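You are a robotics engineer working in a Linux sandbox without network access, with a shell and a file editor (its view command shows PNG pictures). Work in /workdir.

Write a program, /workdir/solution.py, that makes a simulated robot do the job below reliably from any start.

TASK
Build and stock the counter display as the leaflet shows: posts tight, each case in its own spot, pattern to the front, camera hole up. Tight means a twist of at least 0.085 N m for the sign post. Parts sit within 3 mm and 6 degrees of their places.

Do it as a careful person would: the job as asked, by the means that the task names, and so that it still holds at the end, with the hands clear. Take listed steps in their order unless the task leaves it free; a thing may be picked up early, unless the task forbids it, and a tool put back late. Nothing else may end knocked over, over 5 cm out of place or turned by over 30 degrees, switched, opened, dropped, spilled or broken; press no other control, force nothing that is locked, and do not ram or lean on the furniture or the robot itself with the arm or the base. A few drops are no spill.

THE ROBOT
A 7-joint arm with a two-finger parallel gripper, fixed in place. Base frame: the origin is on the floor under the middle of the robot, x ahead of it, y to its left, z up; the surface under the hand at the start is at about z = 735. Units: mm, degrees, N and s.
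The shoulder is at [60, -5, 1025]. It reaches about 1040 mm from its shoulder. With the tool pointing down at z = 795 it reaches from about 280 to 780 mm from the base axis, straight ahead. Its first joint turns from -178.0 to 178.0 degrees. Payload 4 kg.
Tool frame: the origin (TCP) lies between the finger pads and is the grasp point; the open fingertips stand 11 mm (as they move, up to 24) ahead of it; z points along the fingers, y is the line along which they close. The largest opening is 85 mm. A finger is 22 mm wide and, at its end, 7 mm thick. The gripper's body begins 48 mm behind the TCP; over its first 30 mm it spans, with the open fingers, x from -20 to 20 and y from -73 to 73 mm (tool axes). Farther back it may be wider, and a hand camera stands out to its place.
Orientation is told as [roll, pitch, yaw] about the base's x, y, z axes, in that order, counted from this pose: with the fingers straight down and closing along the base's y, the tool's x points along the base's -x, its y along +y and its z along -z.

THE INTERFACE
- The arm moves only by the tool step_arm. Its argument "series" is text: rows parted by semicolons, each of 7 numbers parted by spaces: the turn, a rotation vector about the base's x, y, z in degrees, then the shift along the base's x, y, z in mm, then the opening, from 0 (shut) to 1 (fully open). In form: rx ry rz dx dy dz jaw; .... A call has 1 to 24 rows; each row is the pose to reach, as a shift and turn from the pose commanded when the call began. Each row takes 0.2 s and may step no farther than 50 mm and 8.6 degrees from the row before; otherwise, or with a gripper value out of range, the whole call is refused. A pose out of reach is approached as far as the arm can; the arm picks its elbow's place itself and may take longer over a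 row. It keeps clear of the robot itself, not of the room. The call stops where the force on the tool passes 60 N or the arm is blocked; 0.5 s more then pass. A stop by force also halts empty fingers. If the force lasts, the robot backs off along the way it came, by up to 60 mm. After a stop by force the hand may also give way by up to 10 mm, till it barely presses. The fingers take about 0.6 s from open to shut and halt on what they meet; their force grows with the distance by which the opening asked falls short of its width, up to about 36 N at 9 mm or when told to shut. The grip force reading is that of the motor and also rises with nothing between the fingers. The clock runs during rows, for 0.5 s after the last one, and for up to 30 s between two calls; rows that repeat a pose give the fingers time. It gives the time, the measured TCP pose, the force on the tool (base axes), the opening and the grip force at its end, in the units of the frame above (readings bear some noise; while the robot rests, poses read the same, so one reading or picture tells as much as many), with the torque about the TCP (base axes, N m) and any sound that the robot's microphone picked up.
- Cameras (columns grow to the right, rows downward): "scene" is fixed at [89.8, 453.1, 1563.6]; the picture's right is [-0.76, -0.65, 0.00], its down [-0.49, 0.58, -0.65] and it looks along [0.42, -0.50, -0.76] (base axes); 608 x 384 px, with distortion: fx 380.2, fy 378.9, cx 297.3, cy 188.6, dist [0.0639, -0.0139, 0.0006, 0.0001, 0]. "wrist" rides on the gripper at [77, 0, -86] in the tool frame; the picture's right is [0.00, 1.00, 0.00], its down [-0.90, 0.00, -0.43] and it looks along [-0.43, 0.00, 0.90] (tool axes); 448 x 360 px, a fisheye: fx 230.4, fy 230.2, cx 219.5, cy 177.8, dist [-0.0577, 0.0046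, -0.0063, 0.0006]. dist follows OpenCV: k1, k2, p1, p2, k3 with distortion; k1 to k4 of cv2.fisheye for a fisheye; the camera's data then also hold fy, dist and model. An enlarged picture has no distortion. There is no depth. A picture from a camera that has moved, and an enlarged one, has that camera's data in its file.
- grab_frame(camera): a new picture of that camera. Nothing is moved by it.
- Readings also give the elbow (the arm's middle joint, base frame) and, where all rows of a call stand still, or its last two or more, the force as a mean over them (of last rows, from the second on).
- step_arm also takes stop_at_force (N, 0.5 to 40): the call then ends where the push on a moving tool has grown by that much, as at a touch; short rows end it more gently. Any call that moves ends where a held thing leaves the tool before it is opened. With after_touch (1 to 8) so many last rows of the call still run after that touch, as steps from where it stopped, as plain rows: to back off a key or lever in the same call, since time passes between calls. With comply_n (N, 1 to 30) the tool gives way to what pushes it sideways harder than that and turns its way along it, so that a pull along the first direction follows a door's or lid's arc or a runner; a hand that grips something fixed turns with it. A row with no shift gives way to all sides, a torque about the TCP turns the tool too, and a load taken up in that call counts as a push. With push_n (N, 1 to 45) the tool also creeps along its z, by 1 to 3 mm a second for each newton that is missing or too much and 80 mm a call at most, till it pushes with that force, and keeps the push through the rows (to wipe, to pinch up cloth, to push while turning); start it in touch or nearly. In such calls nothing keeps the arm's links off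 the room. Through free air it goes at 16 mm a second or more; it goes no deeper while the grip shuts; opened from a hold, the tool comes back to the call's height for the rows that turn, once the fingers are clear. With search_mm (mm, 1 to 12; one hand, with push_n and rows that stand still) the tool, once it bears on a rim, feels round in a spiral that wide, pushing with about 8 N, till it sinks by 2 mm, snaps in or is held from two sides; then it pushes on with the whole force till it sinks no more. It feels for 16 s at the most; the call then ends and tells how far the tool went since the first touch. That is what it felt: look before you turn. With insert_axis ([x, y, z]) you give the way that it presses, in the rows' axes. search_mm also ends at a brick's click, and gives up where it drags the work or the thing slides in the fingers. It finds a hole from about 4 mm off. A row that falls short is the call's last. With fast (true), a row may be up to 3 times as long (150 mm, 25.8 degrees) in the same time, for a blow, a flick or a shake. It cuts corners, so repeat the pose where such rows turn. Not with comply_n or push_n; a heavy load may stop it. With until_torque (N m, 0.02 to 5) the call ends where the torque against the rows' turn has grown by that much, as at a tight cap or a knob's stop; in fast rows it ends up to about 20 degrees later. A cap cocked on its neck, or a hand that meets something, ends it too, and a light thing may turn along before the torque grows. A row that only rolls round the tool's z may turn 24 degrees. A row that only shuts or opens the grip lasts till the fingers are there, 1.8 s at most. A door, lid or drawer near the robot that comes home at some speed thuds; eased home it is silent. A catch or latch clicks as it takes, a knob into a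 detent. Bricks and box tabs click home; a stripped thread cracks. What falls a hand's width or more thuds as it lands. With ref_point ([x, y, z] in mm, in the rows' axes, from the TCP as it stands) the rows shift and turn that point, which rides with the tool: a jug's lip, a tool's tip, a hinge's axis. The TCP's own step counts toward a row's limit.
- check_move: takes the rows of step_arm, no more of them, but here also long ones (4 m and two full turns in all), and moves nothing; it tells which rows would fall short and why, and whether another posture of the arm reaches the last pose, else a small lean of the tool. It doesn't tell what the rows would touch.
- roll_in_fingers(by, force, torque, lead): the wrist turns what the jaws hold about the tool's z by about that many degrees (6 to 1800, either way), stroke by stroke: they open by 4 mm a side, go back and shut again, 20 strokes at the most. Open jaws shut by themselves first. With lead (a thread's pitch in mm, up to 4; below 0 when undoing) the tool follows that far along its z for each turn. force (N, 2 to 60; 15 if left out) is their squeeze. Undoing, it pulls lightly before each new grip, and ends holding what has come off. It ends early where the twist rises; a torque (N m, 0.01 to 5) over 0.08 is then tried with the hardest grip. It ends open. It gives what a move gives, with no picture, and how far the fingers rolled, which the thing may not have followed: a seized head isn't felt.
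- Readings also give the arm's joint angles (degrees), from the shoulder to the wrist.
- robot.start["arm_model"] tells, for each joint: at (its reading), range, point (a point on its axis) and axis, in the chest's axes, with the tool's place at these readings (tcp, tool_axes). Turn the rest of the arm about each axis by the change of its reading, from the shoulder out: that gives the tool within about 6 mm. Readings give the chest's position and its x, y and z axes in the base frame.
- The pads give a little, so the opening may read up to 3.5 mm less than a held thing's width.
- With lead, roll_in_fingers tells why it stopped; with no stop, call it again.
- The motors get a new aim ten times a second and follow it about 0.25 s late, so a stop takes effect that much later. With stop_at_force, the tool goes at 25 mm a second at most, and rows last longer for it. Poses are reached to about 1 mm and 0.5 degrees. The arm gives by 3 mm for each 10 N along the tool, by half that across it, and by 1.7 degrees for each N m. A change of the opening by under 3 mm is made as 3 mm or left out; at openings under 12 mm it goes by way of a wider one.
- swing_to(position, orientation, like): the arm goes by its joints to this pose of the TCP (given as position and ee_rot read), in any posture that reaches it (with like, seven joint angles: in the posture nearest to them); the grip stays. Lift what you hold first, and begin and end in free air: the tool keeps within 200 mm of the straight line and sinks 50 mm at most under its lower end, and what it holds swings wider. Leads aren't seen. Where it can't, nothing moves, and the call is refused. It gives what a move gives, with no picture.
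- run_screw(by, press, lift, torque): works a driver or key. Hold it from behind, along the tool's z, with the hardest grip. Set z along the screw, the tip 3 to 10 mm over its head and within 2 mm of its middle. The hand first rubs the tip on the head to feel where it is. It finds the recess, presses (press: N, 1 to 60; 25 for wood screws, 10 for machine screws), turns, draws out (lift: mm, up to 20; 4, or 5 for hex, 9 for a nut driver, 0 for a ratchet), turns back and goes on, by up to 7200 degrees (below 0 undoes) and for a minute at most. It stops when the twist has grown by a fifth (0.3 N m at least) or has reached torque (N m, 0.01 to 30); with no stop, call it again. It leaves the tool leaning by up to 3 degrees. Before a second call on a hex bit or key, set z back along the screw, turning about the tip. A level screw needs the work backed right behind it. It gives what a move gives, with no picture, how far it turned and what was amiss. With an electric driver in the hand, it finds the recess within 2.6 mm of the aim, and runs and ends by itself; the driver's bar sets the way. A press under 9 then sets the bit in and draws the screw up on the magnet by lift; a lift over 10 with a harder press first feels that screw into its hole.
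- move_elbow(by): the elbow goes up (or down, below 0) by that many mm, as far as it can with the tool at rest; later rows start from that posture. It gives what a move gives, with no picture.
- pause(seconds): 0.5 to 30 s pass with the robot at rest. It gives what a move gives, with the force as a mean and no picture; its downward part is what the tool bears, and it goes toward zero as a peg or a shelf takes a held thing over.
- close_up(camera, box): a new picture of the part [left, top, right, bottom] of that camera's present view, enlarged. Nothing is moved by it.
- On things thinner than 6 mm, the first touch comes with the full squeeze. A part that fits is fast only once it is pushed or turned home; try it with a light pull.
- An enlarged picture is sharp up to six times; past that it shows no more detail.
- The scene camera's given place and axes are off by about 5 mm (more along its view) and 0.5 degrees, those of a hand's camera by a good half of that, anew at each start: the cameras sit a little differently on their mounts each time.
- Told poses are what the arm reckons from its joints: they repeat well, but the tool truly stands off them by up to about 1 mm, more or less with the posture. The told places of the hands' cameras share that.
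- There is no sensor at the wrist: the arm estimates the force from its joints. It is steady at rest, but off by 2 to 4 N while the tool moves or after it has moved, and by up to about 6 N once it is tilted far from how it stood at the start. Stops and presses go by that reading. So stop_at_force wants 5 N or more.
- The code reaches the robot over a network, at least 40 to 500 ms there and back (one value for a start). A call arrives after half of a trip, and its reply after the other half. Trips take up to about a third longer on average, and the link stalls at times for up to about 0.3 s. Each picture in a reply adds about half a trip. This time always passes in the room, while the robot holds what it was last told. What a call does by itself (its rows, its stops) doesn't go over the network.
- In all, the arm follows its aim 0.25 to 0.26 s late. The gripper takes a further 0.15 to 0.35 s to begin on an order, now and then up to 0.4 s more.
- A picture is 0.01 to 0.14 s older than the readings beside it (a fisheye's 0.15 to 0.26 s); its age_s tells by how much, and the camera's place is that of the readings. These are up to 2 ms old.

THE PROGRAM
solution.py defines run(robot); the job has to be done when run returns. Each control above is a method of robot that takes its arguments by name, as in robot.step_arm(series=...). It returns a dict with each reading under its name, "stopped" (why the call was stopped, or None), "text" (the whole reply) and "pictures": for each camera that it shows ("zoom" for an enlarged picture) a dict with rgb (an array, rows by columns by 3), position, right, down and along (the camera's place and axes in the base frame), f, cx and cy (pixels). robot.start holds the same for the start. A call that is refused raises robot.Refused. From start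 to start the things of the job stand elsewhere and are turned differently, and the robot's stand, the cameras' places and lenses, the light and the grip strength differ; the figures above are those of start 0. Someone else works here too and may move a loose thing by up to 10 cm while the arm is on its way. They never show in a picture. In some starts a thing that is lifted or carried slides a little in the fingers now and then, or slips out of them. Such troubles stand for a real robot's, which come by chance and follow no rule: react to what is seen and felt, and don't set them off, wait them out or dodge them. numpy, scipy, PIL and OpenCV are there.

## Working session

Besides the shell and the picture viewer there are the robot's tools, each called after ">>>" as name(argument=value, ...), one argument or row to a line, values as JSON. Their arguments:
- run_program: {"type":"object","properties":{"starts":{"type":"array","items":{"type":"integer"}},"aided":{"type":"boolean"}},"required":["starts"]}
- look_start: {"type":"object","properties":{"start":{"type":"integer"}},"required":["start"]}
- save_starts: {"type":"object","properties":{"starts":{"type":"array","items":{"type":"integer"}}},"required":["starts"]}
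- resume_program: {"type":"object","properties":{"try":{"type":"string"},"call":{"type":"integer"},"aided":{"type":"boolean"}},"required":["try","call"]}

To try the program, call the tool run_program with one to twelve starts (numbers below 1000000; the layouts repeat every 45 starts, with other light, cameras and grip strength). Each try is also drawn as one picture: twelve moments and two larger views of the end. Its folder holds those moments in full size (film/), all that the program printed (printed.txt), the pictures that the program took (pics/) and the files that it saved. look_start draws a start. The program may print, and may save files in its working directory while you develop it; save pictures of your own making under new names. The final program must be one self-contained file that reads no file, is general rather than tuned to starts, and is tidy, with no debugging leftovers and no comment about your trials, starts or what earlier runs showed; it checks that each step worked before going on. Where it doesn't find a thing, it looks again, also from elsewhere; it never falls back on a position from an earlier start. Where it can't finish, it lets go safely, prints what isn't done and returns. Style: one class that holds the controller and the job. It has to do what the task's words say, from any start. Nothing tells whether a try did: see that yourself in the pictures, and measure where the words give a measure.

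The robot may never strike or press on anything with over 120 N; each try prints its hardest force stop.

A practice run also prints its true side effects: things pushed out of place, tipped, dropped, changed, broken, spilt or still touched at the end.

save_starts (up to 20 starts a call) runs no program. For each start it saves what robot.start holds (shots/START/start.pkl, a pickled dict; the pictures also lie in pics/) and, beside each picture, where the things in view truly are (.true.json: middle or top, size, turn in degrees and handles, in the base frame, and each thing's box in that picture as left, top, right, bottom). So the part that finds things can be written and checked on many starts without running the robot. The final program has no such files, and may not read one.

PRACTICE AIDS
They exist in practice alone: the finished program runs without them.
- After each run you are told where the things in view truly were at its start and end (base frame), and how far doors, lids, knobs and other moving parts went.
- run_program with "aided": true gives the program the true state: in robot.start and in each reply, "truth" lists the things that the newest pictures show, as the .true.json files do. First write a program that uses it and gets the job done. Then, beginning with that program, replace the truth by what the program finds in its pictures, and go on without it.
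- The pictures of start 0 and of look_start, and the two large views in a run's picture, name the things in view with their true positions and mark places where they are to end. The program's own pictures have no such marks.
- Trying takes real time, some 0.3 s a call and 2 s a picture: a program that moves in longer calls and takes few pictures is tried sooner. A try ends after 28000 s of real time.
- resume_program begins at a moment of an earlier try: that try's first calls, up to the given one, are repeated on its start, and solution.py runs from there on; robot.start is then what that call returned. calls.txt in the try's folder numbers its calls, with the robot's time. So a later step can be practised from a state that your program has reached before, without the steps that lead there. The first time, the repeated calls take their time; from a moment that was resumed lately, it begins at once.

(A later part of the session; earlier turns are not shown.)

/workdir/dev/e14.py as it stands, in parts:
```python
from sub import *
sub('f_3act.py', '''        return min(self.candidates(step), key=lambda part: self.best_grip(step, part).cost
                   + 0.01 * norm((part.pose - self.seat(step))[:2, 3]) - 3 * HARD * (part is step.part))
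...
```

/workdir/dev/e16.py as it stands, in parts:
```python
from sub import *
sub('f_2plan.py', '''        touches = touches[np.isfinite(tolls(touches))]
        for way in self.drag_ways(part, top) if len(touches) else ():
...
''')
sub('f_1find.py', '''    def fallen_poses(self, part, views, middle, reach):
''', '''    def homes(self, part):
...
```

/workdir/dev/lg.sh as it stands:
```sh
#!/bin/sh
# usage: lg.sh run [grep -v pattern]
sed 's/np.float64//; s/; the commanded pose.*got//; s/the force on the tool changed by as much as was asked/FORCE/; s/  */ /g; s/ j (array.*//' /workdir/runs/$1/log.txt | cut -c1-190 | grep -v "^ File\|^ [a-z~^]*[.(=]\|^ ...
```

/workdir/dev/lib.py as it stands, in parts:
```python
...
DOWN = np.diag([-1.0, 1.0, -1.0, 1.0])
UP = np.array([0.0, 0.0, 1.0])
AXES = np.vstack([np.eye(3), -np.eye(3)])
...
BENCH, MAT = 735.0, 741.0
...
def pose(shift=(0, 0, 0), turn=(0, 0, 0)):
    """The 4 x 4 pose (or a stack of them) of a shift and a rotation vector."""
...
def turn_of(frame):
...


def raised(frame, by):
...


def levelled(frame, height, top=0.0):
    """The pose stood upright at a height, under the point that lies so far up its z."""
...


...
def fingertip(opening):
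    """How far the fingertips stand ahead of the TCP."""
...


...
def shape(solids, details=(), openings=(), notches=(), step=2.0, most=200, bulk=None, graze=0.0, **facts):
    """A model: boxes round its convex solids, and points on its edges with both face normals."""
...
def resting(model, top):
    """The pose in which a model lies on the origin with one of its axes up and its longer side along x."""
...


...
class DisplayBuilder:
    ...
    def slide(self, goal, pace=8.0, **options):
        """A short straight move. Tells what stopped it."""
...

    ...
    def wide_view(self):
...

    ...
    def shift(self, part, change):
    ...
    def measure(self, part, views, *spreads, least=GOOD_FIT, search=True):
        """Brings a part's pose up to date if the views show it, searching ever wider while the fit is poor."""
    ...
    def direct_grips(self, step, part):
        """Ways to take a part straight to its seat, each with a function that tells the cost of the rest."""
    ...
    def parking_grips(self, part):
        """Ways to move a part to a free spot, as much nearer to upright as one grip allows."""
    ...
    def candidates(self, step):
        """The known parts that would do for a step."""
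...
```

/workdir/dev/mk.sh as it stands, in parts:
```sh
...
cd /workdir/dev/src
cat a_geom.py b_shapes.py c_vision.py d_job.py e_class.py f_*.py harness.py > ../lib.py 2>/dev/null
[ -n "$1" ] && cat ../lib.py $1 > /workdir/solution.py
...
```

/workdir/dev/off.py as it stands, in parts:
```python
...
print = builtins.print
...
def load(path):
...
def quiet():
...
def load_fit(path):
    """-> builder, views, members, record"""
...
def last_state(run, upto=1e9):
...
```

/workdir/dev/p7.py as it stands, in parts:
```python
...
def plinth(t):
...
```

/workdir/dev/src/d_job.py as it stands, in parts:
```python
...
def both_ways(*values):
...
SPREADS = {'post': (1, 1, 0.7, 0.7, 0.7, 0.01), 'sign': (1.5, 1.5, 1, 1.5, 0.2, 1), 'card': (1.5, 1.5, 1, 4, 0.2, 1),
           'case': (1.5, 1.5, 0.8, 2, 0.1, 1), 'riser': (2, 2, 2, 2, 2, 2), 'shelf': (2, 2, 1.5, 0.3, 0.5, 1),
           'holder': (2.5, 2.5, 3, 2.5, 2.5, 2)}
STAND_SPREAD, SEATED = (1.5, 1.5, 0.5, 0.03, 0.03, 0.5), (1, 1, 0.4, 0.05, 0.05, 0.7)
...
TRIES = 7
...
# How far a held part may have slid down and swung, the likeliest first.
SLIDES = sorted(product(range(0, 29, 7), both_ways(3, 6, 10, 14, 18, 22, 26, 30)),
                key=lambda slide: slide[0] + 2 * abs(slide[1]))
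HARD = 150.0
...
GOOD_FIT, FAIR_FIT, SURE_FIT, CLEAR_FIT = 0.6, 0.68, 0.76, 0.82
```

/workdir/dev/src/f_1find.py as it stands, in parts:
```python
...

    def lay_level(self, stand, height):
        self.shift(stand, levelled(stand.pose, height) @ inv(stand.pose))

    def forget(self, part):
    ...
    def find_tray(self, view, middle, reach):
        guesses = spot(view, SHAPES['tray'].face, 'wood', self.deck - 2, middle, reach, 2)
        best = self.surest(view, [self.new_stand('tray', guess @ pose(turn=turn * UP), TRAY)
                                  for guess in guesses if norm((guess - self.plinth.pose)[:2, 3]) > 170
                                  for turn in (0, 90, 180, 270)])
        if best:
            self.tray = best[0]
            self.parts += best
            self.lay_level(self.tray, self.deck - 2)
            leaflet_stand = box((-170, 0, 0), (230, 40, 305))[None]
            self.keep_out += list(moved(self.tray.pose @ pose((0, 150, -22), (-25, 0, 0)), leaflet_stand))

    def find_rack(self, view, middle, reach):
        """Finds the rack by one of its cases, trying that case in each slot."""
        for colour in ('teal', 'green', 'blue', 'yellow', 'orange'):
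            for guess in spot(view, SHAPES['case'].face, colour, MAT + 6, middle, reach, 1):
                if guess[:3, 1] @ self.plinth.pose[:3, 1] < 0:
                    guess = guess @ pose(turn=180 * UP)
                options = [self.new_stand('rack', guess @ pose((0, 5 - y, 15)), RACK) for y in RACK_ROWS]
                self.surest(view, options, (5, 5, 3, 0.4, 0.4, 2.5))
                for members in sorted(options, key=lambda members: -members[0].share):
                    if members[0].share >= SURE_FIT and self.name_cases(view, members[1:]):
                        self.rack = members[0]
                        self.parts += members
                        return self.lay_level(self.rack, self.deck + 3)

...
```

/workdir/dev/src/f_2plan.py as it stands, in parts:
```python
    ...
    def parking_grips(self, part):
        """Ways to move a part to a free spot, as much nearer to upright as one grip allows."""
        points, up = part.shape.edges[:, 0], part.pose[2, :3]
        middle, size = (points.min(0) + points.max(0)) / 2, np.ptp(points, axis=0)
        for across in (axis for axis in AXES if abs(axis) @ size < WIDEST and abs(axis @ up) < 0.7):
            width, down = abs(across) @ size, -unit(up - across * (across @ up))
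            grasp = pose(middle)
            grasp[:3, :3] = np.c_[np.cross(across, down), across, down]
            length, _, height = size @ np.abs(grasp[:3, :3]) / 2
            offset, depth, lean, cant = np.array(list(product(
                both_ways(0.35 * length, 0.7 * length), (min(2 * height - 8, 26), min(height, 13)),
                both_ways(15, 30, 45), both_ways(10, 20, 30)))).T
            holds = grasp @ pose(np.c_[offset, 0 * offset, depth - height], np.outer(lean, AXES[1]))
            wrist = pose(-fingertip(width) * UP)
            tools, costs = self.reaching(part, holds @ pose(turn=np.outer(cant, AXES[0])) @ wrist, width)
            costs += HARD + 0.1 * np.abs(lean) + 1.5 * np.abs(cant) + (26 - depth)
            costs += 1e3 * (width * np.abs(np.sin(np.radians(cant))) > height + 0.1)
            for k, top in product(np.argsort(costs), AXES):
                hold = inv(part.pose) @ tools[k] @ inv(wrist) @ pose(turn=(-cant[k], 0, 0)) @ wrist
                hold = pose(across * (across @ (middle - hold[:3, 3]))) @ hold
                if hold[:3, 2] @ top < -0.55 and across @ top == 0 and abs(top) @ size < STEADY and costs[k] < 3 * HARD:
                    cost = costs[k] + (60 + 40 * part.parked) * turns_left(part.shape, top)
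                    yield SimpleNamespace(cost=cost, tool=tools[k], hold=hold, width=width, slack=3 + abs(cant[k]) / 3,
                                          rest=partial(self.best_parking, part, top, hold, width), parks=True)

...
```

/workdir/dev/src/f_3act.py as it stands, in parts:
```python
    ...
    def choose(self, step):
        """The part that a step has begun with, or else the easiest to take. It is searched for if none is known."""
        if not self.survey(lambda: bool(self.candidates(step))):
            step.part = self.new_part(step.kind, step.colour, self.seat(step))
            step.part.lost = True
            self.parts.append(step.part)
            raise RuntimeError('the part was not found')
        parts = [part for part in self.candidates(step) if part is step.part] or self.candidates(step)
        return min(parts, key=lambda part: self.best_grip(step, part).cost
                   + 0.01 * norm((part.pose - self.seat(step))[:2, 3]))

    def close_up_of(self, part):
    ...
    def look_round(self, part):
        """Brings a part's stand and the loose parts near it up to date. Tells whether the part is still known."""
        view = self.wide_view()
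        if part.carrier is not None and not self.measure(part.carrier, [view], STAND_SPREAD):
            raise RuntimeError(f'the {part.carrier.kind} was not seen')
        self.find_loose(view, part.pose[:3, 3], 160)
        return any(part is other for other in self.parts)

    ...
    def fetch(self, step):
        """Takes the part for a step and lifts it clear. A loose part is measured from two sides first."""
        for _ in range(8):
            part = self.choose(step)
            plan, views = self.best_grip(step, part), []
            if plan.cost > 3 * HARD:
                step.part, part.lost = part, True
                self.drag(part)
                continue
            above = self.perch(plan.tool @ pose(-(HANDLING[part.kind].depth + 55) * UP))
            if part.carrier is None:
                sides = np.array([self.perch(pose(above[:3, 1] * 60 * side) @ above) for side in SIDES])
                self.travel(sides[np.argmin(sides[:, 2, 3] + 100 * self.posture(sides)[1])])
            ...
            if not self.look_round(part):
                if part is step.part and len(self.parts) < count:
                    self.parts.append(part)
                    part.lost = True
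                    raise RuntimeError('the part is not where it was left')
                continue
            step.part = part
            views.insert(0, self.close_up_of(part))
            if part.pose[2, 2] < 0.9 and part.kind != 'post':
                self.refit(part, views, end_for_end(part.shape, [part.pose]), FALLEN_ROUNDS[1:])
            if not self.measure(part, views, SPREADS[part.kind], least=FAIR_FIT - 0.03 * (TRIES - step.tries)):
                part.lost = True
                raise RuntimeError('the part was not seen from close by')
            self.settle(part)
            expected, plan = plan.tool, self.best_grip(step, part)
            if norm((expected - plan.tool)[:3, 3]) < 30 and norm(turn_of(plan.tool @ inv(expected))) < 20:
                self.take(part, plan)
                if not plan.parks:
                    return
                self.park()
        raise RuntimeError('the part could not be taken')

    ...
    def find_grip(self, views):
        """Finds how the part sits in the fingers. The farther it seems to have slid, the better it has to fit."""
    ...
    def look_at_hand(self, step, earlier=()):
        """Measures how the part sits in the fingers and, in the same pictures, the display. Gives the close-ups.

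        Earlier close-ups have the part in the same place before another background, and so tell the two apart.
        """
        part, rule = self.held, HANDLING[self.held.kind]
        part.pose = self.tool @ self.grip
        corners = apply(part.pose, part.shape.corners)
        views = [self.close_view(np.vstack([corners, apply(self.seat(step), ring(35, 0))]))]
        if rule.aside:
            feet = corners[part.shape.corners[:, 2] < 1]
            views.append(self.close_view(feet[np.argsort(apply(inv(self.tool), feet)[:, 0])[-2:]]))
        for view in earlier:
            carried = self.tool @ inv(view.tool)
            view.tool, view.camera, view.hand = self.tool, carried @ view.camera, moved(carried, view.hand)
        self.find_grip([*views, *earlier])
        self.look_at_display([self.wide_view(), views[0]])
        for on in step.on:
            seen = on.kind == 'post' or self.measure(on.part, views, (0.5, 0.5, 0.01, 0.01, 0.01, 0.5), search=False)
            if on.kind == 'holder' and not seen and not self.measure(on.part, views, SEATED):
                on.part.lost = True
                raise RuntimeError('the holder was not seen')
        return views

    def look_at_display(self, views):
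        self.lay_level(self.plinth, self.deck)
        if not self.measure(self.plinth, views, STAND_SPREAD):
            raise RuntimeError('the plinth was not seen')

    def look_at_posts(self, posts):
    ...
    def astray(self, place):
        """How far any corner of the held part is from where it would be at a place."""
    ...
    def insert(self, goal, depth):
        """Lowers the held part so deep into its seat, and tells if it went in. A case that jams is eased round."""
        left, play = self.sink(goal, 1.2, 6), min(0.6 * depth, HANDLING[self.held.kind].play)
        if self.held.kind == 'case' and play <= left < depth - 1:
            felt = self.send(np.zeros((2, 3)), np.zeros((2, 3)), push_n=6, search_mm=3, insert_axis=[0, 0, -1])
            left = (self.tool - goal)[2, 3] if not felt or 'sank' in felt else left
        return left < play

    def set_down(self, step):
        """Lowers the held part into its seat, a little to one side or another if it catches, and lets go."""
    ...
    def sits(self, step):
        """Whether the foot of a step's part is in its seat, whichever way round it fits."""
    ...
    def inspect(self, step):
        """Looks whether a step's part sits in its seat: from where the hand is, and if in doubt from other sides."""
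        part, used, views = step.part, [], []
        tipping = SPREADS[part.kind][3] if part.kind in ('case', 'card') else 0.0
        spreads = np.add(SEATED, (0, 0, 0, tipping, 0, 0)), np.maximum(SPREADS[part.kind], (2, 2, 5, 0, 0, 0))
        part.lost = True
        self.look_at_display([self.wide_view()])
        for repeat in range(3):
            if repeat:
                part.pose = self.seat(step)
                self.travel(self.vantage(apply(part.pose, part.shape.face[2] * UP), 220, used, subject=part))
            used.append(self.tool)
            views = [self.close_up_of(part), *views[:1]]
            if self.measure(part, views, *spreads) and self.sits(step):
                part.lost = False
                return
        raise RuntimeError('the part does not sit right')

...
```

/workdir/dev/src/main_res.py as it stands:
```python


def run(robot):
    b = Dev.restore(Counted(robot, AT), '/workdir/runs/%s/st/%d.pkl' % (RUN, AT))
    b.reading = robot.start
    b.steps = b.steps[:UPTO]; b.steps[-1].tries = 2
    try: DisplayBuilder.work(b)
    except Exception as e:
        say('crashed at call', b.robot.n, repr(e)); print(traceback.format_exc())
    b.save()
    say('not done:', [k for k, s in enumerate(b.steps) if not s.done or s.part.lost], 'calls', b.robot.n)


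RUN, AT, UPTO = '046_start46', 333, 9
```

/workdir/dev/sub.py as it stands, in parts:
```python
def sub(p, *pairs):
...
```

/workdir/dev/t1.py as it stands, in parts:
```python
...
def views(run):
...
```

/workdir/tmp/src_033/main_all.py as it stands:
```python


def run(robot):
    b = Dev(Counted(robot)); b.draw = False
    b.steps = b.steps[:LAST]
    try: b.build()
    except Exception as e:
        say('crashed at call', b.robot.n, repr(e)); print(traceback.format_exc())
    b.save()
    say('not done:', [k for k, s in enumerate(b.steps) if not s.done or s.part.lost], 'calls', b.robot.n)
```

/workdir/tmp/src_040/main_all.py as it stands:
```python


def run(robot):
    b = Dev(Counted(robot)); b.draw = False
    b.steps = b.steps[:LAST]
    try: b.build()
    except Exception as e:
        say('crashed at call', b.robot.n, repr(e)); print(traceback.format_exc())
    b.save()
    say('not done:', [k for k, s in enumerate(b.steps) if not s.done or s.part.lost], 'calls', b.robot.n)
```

```bash
cd /workdir/dev; setsid nohup timeout 1500 python -u t47.py 046_start56:100 046_start50:330 > tmp47.txt 2>&1 < /dev/null & cd /workdir/dev; ./lg.sh 049_start60 | sed -n '/=== step 7 holder purple track_down/,/cost 273/p' | grep -v "fit#.*\(plinth\|post\|riser\|shelf\)" | awk '/=== step 7 holder purple install/{p=1} p' | grep -v "holder 0.[0-5]" | cut -c1-170 | head -40; ./lg.sh 049_start46 | sed -n '/=== step 12 case teal install/,/take case/p' | grep "case\|rack" | cut -c1-170 | head -30
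```

```text
=== step 7 holder purple install
 [350] fit#187 holder 0.97 d=[ 0.05 0.02 0. -0.01 -0.01 -0. ] -> [356.74 -97.74 770.24 -71. 66.88 -66.62]
 [350] fit#188 holder 0.97 d=[-0.05 -0.03 0. 0.01 0.01 -0. ] -> [356.74 -97.74 770.23 67.78 71.94 71.75]
 [350] fit#189 holder 0.93 d=[-0.03 0.01 -0.01 -0. 0. -0. ] -> [382.7 -96.16 770.17 -67.47 -71.7 71.87]
 [350] fit#190 holder 0.93 d=[ 0.03 -0.01 -0.01 0. 0. -0. ] -> [382.7 -96.15 770.17 70.78 -66.6 -66.84]
 [350] fit#191 holder 0.96 d=[-0.05 -0.03 0. 0.01 0.01 -0. ] -> [356.74 -97.74 770.23 67.78 71.94 71.75]
 [350] fit#192 holder 0.97 d=[ 0.05 0.02 0. -0.01 -0.01 -0. ] -> [356.74 -97.74 770.24 -71. 66.88 -66.62]
 [350] fit#193 holder 0.93 d=[ 0.03 -0.01 -0.01 0.01 0. -0. ] -> [382.7 -96.15 770.17 70.78 -66.6 -66.84]
 [350] fit#194 holder 0.93 d=[-0.03 0.01 -0.01 -0.01 -0. -0. ] -> [382.7 -96.16 770.17 -67.47 -71.7 71.87]
 [350] fit#195 holder 0.93 d=[ 0.01 -0. -0.01 0.02 -0.01 -0.01] -> [382.7 -96.16 770.17 70.78 -66.6 -66.84]
 [350] fit#196 holder 0.93 d=[-0.01 0. -0.01 -0.02 0.01 -0.01] -> [382.7 -96.16 770.17 -67.46 -71.7 71.87]
 [350] fit#197 holder 0.96 d=[-0.03 -0.02 0.01 -0.01 0. 0. ] -> [356.74 -97.74 770.23 67.77 71.94 71.75]
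 [350] fit#198 holder 0.97 d=[ 0.03 0.01 0.01 0.01 -0. 0. ] -> [356.74 -97.74 770.23 -71. 66.88 -66.62]
 [350] fit#199 holder 0.93 d=[ 0. -0. -0. 0. -0. 0.] -> [382.7 -96.16 770.17 70.78 -66.6 -66.84]
 [357] fit#200 holder 0.93 d=[ 0.19 -0.08 0.07 -0.04 -0.03 0.02] -> [355.58 -96.32 771.21 67.72 71.77 71.69]
 [357] fit#201 holder 0.94 d=[-0.2 0.08 0.07 0.02 0.02 0.02] -> [355.58 -96.31 771.22 -70.89 66.87 -66.79]
 [357] fit#202 holder 0.97 d=[-0.01 -0. 0. 0. 0. -0. ] -> [381.47 -94.99 771.26 70.75 -66.75 -66.83]
 [357] fit#203 holder 0.97 d=[ 0.01 0. -0. -0. -0. -0. ] -> [381.48 -94.99 771.26 -67.61 -71.66 71.81]
 [357] fit#204 holder 0.94 d=[-0.2 0.08 0.07 0.02 0.02 0.02] -> [355.58 -96.31 771.22 -70.88 66.87 -66.79]
 [357] fit#205 holder 0.93 d=[ 0.2 -0.09 0.07 -0.03 -0.03 0.02] -> [355.58 -96.32 771.21 67.72 71.77 71.69]
 [357] fit#206 holder 0.97 d=[ 0.02 0. -0. -0. -0. -0. ] -> [381.48 -94.98 771.26 -67.61 -71.66 71.81]
 [357] fit#207 holder 0.97 d=[-0.01 -0. 0. -0. 0. -0. ] -> [381.47 -94.99 771.26 70.74 -66.75 -66.83]
 [357] fit#208 holder 0.97 d=[ 0.18 0.08 0.07 -0.02 0.02 0.02] -> [381.48 -94.96 771.25 70.75 -66.75 -66.83]
 [357] fit#209 holder 0.97 d=[-0.18 -0.08 0.07 0.02 -0.02 0.02] -> [381.48 -94.97 771.25 -67.61 -71.66 71.81]
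 [357] fit#210 holder 0.93 d=[ 0.01 -0.01 0. -0.01 -0.01 -0. ] -> [355.59 -96.29 771.2 67.72 71.77 71.69]
 [357] fit#211 holder 0.94 d=[-0.01 0. 0. -0. -0. 0. ] -> [355.58 -96.28 771.21 -70.89 66.87 -66.78]
 [357] fit#212 holder 0.97 d=[-0.02 -0.01 0. -0. 0. 0. ] -> [381.47 -94.99 771.26 -67.61 -71.66 71.81]
 [365] fit#213 holder 0.95 d=[ 0.05 0.03 -0. -0.02 -0.01 0. ] -> [356.81 -97.2 770.29 -70.99 66.94 -66.56]
 [365] fit#214 holder 0.95 d=[-0.05 -0.04 -0. 0.02 0.01 0.01] -> [356.81 -97.2 770.29 67.85 71.95 71.78]
 [365] fit#215 holder 0.93 d=[-0.03 0.01 -0.01 -0. -0. -0. ] -> [382.77 -95.61 770.21 -67.4 -71.7 71.84]
 [365] fit#216 holder 0.93 d=[ 0.03 -0.01 -0.01 0. 0. -0. ] -> [382.77 -95.61 770.21 70.79 -66.55 -66.9 ]
 [365] fit#217 holder 0.95 d=[-0.05 -0.04 -0. 0.02 0.01 0.01] -> [356.81 -97.2 770.29 67.85 71.95 71.78]
 [365] fit#218 holder 0.95 d=[ 0.05 0.03 -0. -0.02 -0.01 0. ] -> [356.81 -97.2 770.29 -70.99 66.94 -66.56]
 [365] fit#219 holder 0.93 d=[ 0.03 -0.01 -0.01 0.01 0. -0. ] -> [382.77 -95.61 770.21 70.79 -66.55 -66.9 ]
 [365] fit#220 holder 0.93 d=[-0.03 0.01 -0.01 -0.01 -0. -0. ] -> [382.77 -95.61 770.21 -67.4 -71.7 71.84]
 [365] fit#221 holder 0.93 d=[-0.01 -0.02 -0.02 -0.03 0. 0. ] -> [382.77 -95.61 770.21 -67.4 -71.7 71.84]
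 [365] fit#222 holder 0.93 d=[ 0.01 0.01 -0.02 0.04 -0. 0. ] -> [382.78 -95.61 770.21 70.79 -66.55 -66.9 ]
 [365] fit#223 holder 0.95 d=[ 0.03 0.01 0.01 0.01 -0. -0. ] -> [356.81 -97.2 770.29 -70.99 66.94 -66.56]
 [365] fit#224 holder 0.95 d=[-0.03 -0.01 0.01 -0.01 0. 0. ] -> [356.81 -97.2 770.28 67.85 71.95 71.78]
 [365] fit#225 holder 0.93 d=[ 0.01 -0. -0. 0. -0. 0. ] -> [382.78 -95.61 770.21 70.8 -66.55 -66.9 ]
=== step 12 case teal install
 [499] fit#287 rack 0.72 d=[-1.05 -0.24 0.57 0. 0. 0.03] -> [ 76.45 613.92 761.62 0. 0. -45.38]
 [500] fit#288 case 0.65 d=[0.84 1.98 0.34 0.17 0.01 0.01] -> [ 96.24 632.27 747.03 2.06 -0.85 -45.37]
case: the part was not seen from close by
=== step 12 case teal track_down
=== step 12 case teal install
 [533] fit#304 rack 0.72 d=[-0.18 -0.16 0.57 0. 0. -0.08] -> [ 76.21 613.94 762.19 0. 0. -45.46]
 [534] fit#305 case 0.64 d=[0.95 1.85 0.18 0.17 0.01 0.14] -> [ 96.01 632.1 747.43 2.06 -0.85 -45.32]
case: the part was not seen from close by
=== step 12 case teal track_down
=== step 12 case teal install
 [567] fit#321 rack 0.73 d=[-0.06 0.05 0.63 0. 0. -0.01] -> [ 76.21 614.02 762.81 0.01 0. -45.47]
 [568] fit#322 case 0.73 d=[0.59 1.88 0.14 0.17 0.01 0.1 ] -> [ 95.78 632.44 748.02 2.07 -0.85 -45.36]
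 take case teal hold [-33. 0. 151.5 -0. 0. 0. ] cost 4.7 tool [ 68.51 651.86 899.42 1.54 -1.54 -45.37]
```

```bash
cd /workdir/runs/049_start46; python -c "
import cv2,numpy as np,glob
fs=['499_287','500_288','568_322']
ims=[cv2.imread(glob.glob('ov/'+f+'*')[0]) for f in fs]
ims=[cv2.resize(i,(int(i.shape[1]*620/i.shape[0]),620)) for i in ims]
cv2.imwrite('/workdir/tmp/m.png',np.hstack(ims))"
```

```text
(no output)
```

View /workdir/tmp/m.png

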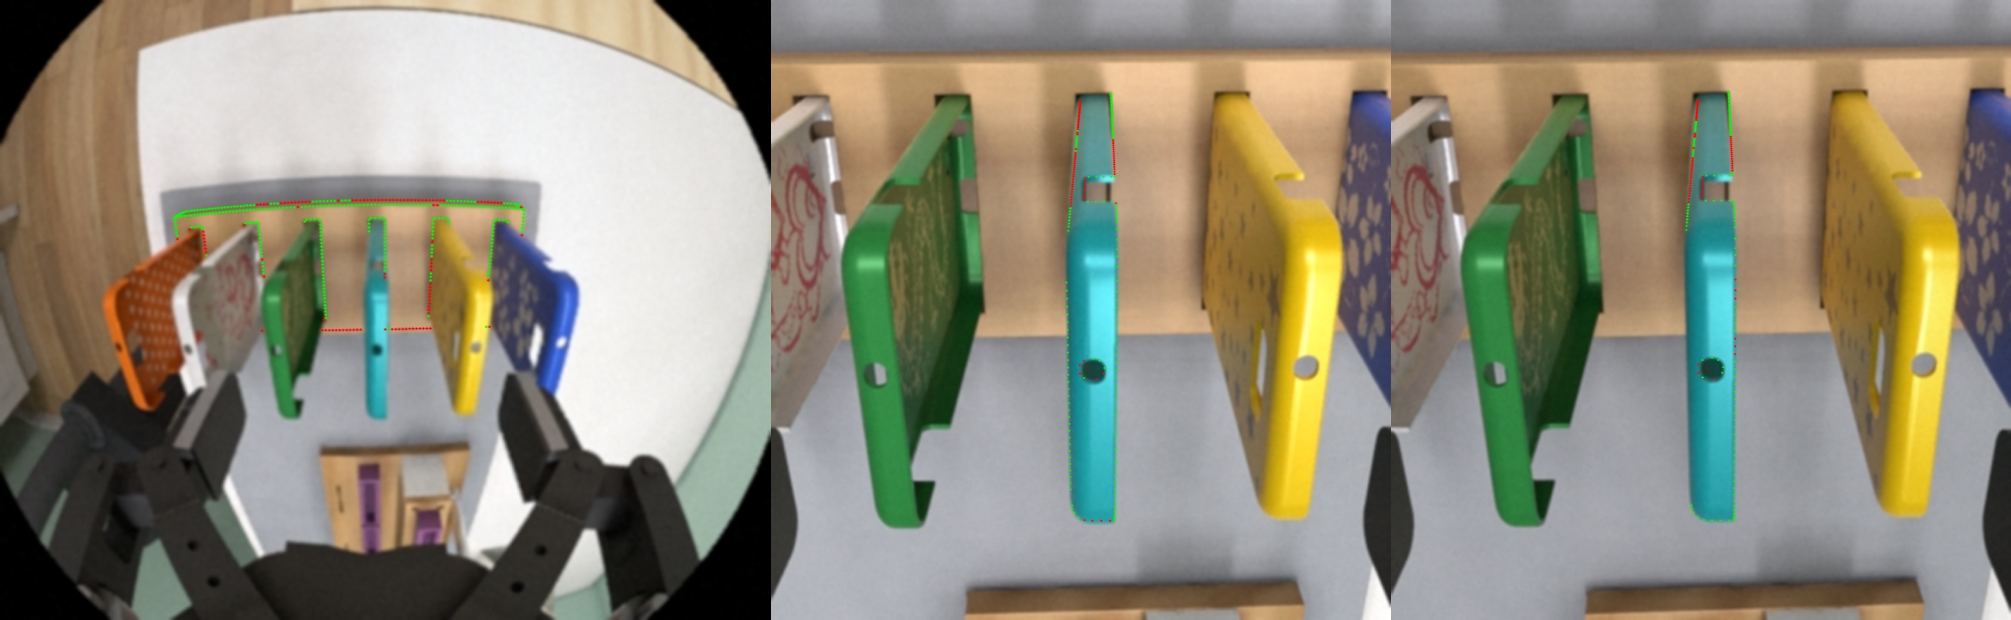

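```bash
cd /workdir/dev; cat tmp47.txt; cat > e17.py <<'EOF'
from sub import *
sub('f_1find.py', '''    def lay_level(self, stand, height):
        self.shift(stand, levelled(stand.pose, height) @ inv(stand.pose))
''', '''    def lay_level(self, stand):
        """Lays the tray, the rack or the plinth flat on the mat."""
        height = self.deck + (self.plinth.shape.corners - stand.shape.corners)[0, 2]
        self.shift(stand, levelled(stand.pose, height) @ inv(stand.pose))
''', 'self.lay_level(self.tray, self.deck - 2)', 'self.lay_level(self.tray)', 'self.lay_level(self.rack, self.deck + 3)', 'self.lay_level(self.rack)')
sub('f_3act.py', '''        if part.carrier is not None and not self.measure(part.carrier, [view], STAND_SPREAD):
            raise RuntimeError(f'the {part.carrier.kind} was not seen')
''', '''        if part.carrier is not None:
            self.look_at_stand(part.carrier, [view])
''', '''    def look_at_display(self, views):
        self.lay_level(self.plinth, self.deck)
        if not self.measure(self.plinth, views, STAND_SPREAD):
            raise RuntimeError('the plinth was not seen')
''', '''    def look_at_stand(self, stand, views):
        self.lay_level(stand)
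        if not self.measure(stand, views, STAND_SPREAD):
            raise RuntimeError(f'the {stand.kind} was not seen')
''', 'self.look_at_display([self.wide_view(), views[0]])', 'self.look_at_stand(self.plinth, [self.wide_view(), views[0]])',
'self.look_at_display([self.wide_view()])', 'self.look_at_stand(self.plinth, [self.wide_view()])',
'''        for _ in range(8):
            part = self.choose(step)
''', '''        replanned = False
        for _ in range(8):
            part = self.choose(step)
''', "if part.pose[2, 2] < 0.9 and part.kind != 'post':", "if part.pose[2, 2] < 0.9 and part.kind != 'post' and not replanned:",
'''            if not self.measure(part, views, SPREADS[part.kind], least=FAIR_FIT - 0.03 * (TRIES - step.tries)):
''', '''            least = FAIR_FIT - 0.03 * (TRIES - step.tries) if part.carrier is None else GOOD_FIT
            if not self.measure(part, views, SPREADS[part.kind], least=least):
''', '''            if norm((expected - plan.tool)[:3, 3]) < 30 and norm(turn_of(plan.tool @ inv(expected))) < 20:
''', '''            replanned = norm((expected - plan.tool)[:3, 3]) > 30 or norm(turn_of(plan.tool @ inv(expected))) > 20
            if not replanned and plan.cost < 3 * HARD:
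''', '''        return left < play

''', '''        return left < play and (self.held.kind != 'card' or self.holds_still())

    def holds_still(self):
        """Looks whether the held part sits in the fingers as it did, as a light grip gives way where it catches."""
        known = self.held.pose = self.tool @ self.grip
        self.find_grip([self.close_up_of(self.held)])
        return self.astray(known) < 4

''', '''            if self.measure(part, views, *spreads) and self.sits(step):
''', '''            if self.measure(part, views, *spreads, least=least) and self.sits(step):
''', '''        part.lost = True
        self.look_at_stand(self.plinth, [self.wide_view()])
''', '''        least = SURE_FIT if part.kind == 'card' else GOOD_FIT
        part.lost = True
        self.look_at_stand(self.plinth, [self.wide_view()])
''')
sub('d_job.py', 'range(0, 29, 7), both_ways(3', 'range(-7, 29, 7), both_ways(3', 'key=lambda slide: slide[0] + 2 * abs(slide[1])', 'key=lambda slide: abs(slide[0] - 1) + 2 * abs(slide[1])')
EOF
python e17.py; ls ../runs/049_start60/st | sort -n | tail -4; sed -i "s/^RUN, AT, UPTO = .*/RUN, AT, UPTO = '049_start60', $(ls ../runs/049_start60/st | sort -n | tail -3 | head -1 | cut -d. -f1), 20/; s/; b.steps\[-1\].tries = 2//" src/main_res.py; tail -1 src/main_res.py; ./mk.sh main_res.py
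```

```text
bash: line 375: setsid: command not found
996.pkl
1033.pkl
1066.pkl
1111.pkl
RUN, AT, UPTO = '049_start60', 1033, 20
```

```bash
cd /workdir/dev; nohup timeout 1500 python -u t47.py 046_start56:100 046_start50:330 > tmp47.txt 2>&1 < /dev/null & disown; sleep 1; echo ok
```

```text
ok
```

>>> resume_program(
  try="049_start60",
  call=1033,
)

```text
start 60: the program ran to its end; ended at 2611 s after 60 calls; force stops 0; side effects: none; picture: runs/050_start60/film.png
truly, at the start (base frame, mm): display plinth middle [425.0, -145.0, 756.0], turned -90.0 degrees; white riser middle [295.0, -385.0, 774.0], turned -176.0 degrees; white riser middle [279.0, -513.0, 774.0], turned 135.0 degrees; display shelf middle [294.0, -152.0, 749.0], turned -92.0 degrees; header sign middle [435.0, -500.0, 782.0], turned 0.0 degrees; yellow price card middle [360.0, -385.0, 770.0], turned -90.0 degrees; red offer card middle [410.0, -385.0, 770.0], turned -90.0 degrees; purple case holder middle [255.0, 95.0, 754.0], turned -90.0 degrees; teal wave phone case middle [403.0, 230.0, 822.0], turned -90.0 degrees; purple case holder middle [305.0, 95.0, 754.0], turned -90.0 degrees; orange dotted phone case middle [253.0, 230.0, 822.0], turned -90.0 degrees; purple case holder middle [355.0, 95.0, 754.0], turned -90.0 degrees; yellow star phone case middle [453.0, 230.0, 822.0], turned -90.0 degrees; purple case holder middle [405.0, 95.0, 754.0], turned -90.0 degrees; white heart phone case middle [303.0, 230.0, 822.0], turned -90.0 degrees; purple case holder middle [505.0, 112.0, 754.0], turned -161.0 degrees
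truly, at the end (base frame, mm): display plinth middle [427.0, -144.0, 756.0], turned -89.0 degrees; white riser middle [453.0, 6.0, 792.0], turned 91.0 degrees; display shelf middle [455.0, -144.0, 827.0], turned 91.0 degrees; header sign middle [499.0, -143.0, 1019.0], turned 91.0 degrees; yellow price card middle [357.0, -71.0, 772.0], turned -89.0 degrees; red offer card middle [359.0, -220.0, 772.0], turned -89.0 degrees; purple case holder middle [398.0, -245.0, 772.0], turned 90.0 degrees; teal wave phone case middle [453.0, -45.0, 912.0], turned -89.0 degrees; purple case holder middle [397.0, -145.0, 772.0], turned 91.0 degrees; orange dotted phone case middle [454.0, -145.0, 912.0], turned -89.0 degrees; purple case holder middle [396.0, -45.0, 772.0], turned -89.0 degrees; yellow star phone case middle [456.0, -245.0, 912.0], turned -90.0 degrees; purple case holder middle [456.0, -245.0, 842.0], turned -90.0 degrees; white heart phone case middle [396.0, -45.0, 842.0], turned -89.0 degrees; purple case holder middle [455.0, -145.0, 842.0], turned -89.0 degrees; blue flower phone case middle [396.0, -144.0, 842.0], turned -89.0 degrees
19 card [1059] search>1ok
not done: [] calls 1093
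```

```bash
cd /workdir/dev; cat tmp47.txt; ./lg.sh 050_start60 | head -16 | cut -c1-160; awk '$1>=1054 && $1<=1060' ../runs/050_start60/moves.txt | cut -c1-200
```

```text
=== step 19 card red install
 [1036] fit#533 tray 0.99 d=[-0.2 -0.97 -0.32 -0.01 -0.01 0.03] -> [ 434.87 -439.22 755.47 -0.01 0.01 -89.83]
 [1037] fit#534 card 1.00 d=[-0.37 0.46 0.1 -0.68 0.01 -0.03] -> [ 410.16 -383.92 745.57 -0.54 0.55 -89.85]
 take card red hold [ 0. -5.59 51.49 17. -0. 90. ] cost 5.3 tool [ 405.2 -383.94 797.12 0.05 -16.31 0.14]
 sank, left 0.1 F [-0.5, 1.1, 0.3]
 taken width 60.0 force [0.3, 2.1, -1.1] [-38.4, 38.7, 27.3, 101.9, -47.3, 44.1, -85.3]
 [1049] fit#535 card 0.98 d=[-1.22 -0. -0.25 0.21 -0.02 -0.25] -> [ 361. -221.04 778.65 -0.41 -0.61 -89.14]
 [1050] fit#536 plinth 0.81 d=[-0.32 -0.22 0.15 -0. 0. 0.01] -> [ 427.02 -143.63 757.94 0. 0.01 -89.15]
 [1050] fit#537 slot 0.88 d=[-0.03 0.28 0. -0. -0. 0.02] -> [ 360.42 -219.6 757.94 0. 0.01 -89.12]
 lined up card end [0. 0. 1.5 0. 0. 0. ] grip [ 0.03 -7.08 51.07 17.08 0.21 89.78] [-33.4, 23.8, 18.3, 132.4, -58.2, 23.9, -76.0]
 [1052] fit#538 card 0.97 d=[ 0.13 0.02 0.07 0.03 -0.01 -0.05] -> [ 360.59 -218.82 761.54 0.45 0.25 -89.05]
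 [1053] fit#539 plinth 0.83 d=[ 0.01 -0.17 0.24 -0.01 -0. 0.02] -> [ 426.86 -143.65 758.03 -0. 0. -89.13]
 [1053] fit#540 slot 0.96 d=[-0. -0. -0. -0. 0. -0.03] -> [ 360.28 -219.63 758.04 -0. 0. -89.14]
 sank, left 1.0 F [-0.7, 1.5, 0.4]
 [1059] fit#541 card 1.00 d=[ 0.07 0.22 -0.01 -0.13 0. -0.06] -> [ 360.25 -219.04 750.5 -0.22 0.04 -89.06]
 NOTE search>1ok
1054 step_arm 2563.6 [353.7, -219.6, 819.8] [0.1, -16.9, 0.6] [-0.2, 1.8, -0.7] 60.0 [-34.8, 25.4, 16.6, 132.6, -61.0, 22.9, -73.2] -0.448 0.131 -0.085 -0.193 -0.400 7.013 0.682 3
1055 step_arm 2565.7 [353.1, -220.3, 811.8] [0.1, -16.9, 0.6] [-1.7, 0.5, -0.1] 60.0 [-36.4, 26.7, 14.7, 132.9, -64.2, 21.7, -69.8] 0.000 0.000 0.000 -0.247 0.003 -8.068 0.682 8
1056 step_arm 2568.0 [354.2, -219.5, 811.8] [0.1, -17.0, 0.6] [-0.2, 2.4, 0.2] 60.0 [-36.2, 26.7, 14.7, 132.9, -64.4, 21.5, -69.8] 0.000 0.000 0.000 0.353 0.703 -0.068 0.682 8
1057 step_arm 2570.3 [353.2, -219.6, 811.0] [0.1, -16.9, 0.6] [0.0, 1.4, -0.2] 60.0 [-36.4, 26.8, 14.6, 133.0, -64.7, 21.5, -69.4] 0.000 0.000 0.000 -0.837 -0.098 -0.080 0.682 8
1058 step_arm 2572.9 [353.5, -219.3, 801.7] [0.1, -16.9, 0.6] [-0.7, 1.5, 0.4] 60.0 [-38.4, 28.3, 12.1, 133.4, -69.0, 19.9, -64.9] 0.000 0.000 0.000 0.252 0.003 -10.268 0.682 10
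1059 close_up None None None None None None  1
1060 step_arm 2574.5 [353.5, -219.3, 801.8] [0.1, -16.9, 0.6] [-1.0, 1.6, 0.6] 66.8 [-38.3, 28.3, 12.1, 133.4, -69.0, 19.9, -65.0] 0.000 0.000 0.000 0.000 0.000 0.000 0.788 2
```

```bash
cd /workdir/dev; ps aux | grep t47 | head -3; cat tmp47.txt; cat > t48.py <<'EOF'
from off import *
quiet()
f=glob.glob('/workdir/runs/050_start60/fits/1059_*card.pkl')[0]
d=pickle.load(open(f,'rb'))
for v in d['views']: v['call']=1059
s=last_state('049_start60',1033)
d2=pickle.load(open(f,'rb'))
import off
off.pic_of=lambda run,call: sorted(glob.glob('/workdir/runs/050_start60/pics/*zoom*.png'),key=lambda f:int(os.path.basename(f).split('_')[0]))[3]
for dz,sw in ((0,0),(-8,0),(-5,0),(0,12),(-6,-20)):
    b,views,members,d=load_fit(f)
    tool=views[0].tool; b.reading=dict(position=tool[:3,3],ee_rot=Rotation.from_matrix((tool@DOWN)[:3,:3]).as_euler('xyz',degrees=True))
    b.held=members[0]; b.width=60.; true=members[0].pose.copy()
    pads=tool@pose((fingertip(60)-8)*UP)
    known=b.held.pose=raised(pads@pose(turn=(0,sw,0))@inv(pads)@true,dz)
    try: b.find_grip(views); print(dz,sw,b.astray(known),b.astray(true))
    except RuntimeError as e: print(dz,sw,e)
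EOF
python t48.py
```

```text
agent    16487  0.0  0.0   7696  3208 ?        S    05:34   0:00 timeout 1500 python -u t47.py 046_start56:100 046_start50:330
agent    16559  0.0  0.0   4320  2620 ?        S    05:53   0:00 grep t47
0 0 19.293316224452 19.293316224452
-8 0 27.97186574392664 19.97186574392664
-5 0 24.284257435254894 19.284257435254894
0 12 23.780877262994835 24.22894513245175
-6 -20 0.4978105847218999 13.736691587375052
```

```bash
cd /workdir/dev; kill 16487; ls ../runs/050_start60/pics | grep png | head -12 | tr '\n' ' '; cat > t49.py <<'EOF'
from off import *
import time
quiet()
b=last_state('046_start56',100); b.misses=[]; P=b.plinth.pose
step=next(s for s in b.steps if not s.done and s.kind=='riser'); part=b.candidates(step)[0]
part.pose=P@pose((41,-160,MAT-b.deck))@resting(part.shape,AXES[0]); part.parked=0
t=time.time(); d=list(b.direct_grips(step,part)); print(len(d),time.time()-t,min(p.cost for p in d))
t=time.time(); k=list(b.parking_grips(part)); print(len(k),time.time()-t,np.percentile([p.cost for p in k],[0,10,50,100]))
t=time.time(); print([round(p.rest()[0]) for p in sorted(k,key=lambda p:p.cost)[:20]],time.time()-t)
EOF
timeout 200 python t49.py
```

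```text
1092_zoom.png 1095_wrist.png 1096_zoom.png 1108_zoom.png 1109_wrist.png 1111_zoom.png 1112_wrist.png 1118_zoom.png 1123_wrist.png 1124_zoom.png 1127_wrist.png 1128_zoom.png 24 0.07102274894714355 558.1837719627334
777 1.30135178565979 [168.61 228.93 261.33 564.92]
[76, 74, 77, 76, 72, 81, 83, 79, 85, 77, 76, 74, 77, 74, 72, 72, 76, 65, 69, 65] 1.84177827835083
```

```bash
cd /workdir/dev; sed -i "s/s.kind=='riser'/s.kind=='holder' and not s.on/" t49.py; timeout 200 python t49.py; sed -i 's/sorted(glob.glob(.*\[3\]/"\/workdir\/runs\/050_start60\/pics\/1118_zoom.png"/' t48.py; timeout 100 python t48.py
```

```text
140 0.4243302345275879 523.9311379922001
1233 1.5906810760498047 [154.82 217.08 247.98 348.26]
[299, 392, 287, 1401, 280, 287, 295, 281, 1306, 278, 299, 392, 287, 1401, 280, 299, 280, 374, 273, 1386] 2.3047657012939453
0 0 0.3002167864756694 0.30021678647570116
-8 0 8.43400208752306 0.8175950993116285
-5 0 5.20648271915865 0.4228129402219355
0 12 4.320261538226907 4.326186402317524
-6 -20 12.457642090957366 2.792032507272075
```

```bash
cd /workdir/dev; cat > e18.py <<'EOF'
from sub import *
sub('f_2plan.py', '''            for k, top in product(np.argsort(costs), AXES):
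''', '''            best_cants = costs.reshape(-1, 7).argmin(1) + np.arange(0, len(costs), 7)
            for k, top in product(best_cants, AXES):
''')
EOF
python e18.py; ./mk.sh main_all.py; timeout 500 python -u t47.py 046_start56:330 046_start50:100
```

```text
046_start56 holder [1. 0. 0.] 0 175 [0 0 1] 48 5s
046_start56 holder [1. 0. 0.] 90 198 [0 0 1] 57 4s
046_start56 holder [0. 1. 0.] 0 242 [1 0 0] 175 [0 0 1] 48 13s
046_start56 holder [0. 1. 0.] 90 289 [0 1 0] 282 [1 0 0] 175 [0 0 1] 48 17s
046_start56 holder [-0. -0. -1.] 0 240 [1 0 0] 166 [0 0 1] 57 12s
046_start56 holder [-0. -0. -1.] 90 270 [1 0 0] 175 [0 0 1] 48 9s
046_start50 holder [1. 0. 0.] 0 223 [1 0 0] 234 [0 0 1] 8 38s
046_start50 holder [1. 0. 0.] 90 223 [1 0 0] 234 [0 0 1] 8 34s
046_start50 holder [0. 1. 0.] 0 297 [-1  0  0] 240 [0 0 1] 8 17s
046_start50 holder [0. 1. 0.] 90 301 [1 0 0] 240 [0 0 1] 8 7s
046_start50 holder [-0. -0. -1.] 0 297 [-1  0  0] 234 [0 0 1] 8 10s
046_start50 holder [-0. -0. -1.] 90 269 [1 0 0] 234 [0 0 1] 8 7s
046_start50 riser [1. 0. 0.] 0 31 0s
046_start50 riser [1. 0. 0.] 90 226 [0 0 1] 0 17s
046_start50 riser [0. 1. 0.] 0 260 [0 0 1] 0 13s
046_start50 riser [0. 1. 0.] 90 262 [-1  0  0] 188 50s
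046_start50 riser [-0. -0. -1.] 0 284 [ 0  0 -1] 348 [1 0 0] 32 137s
```

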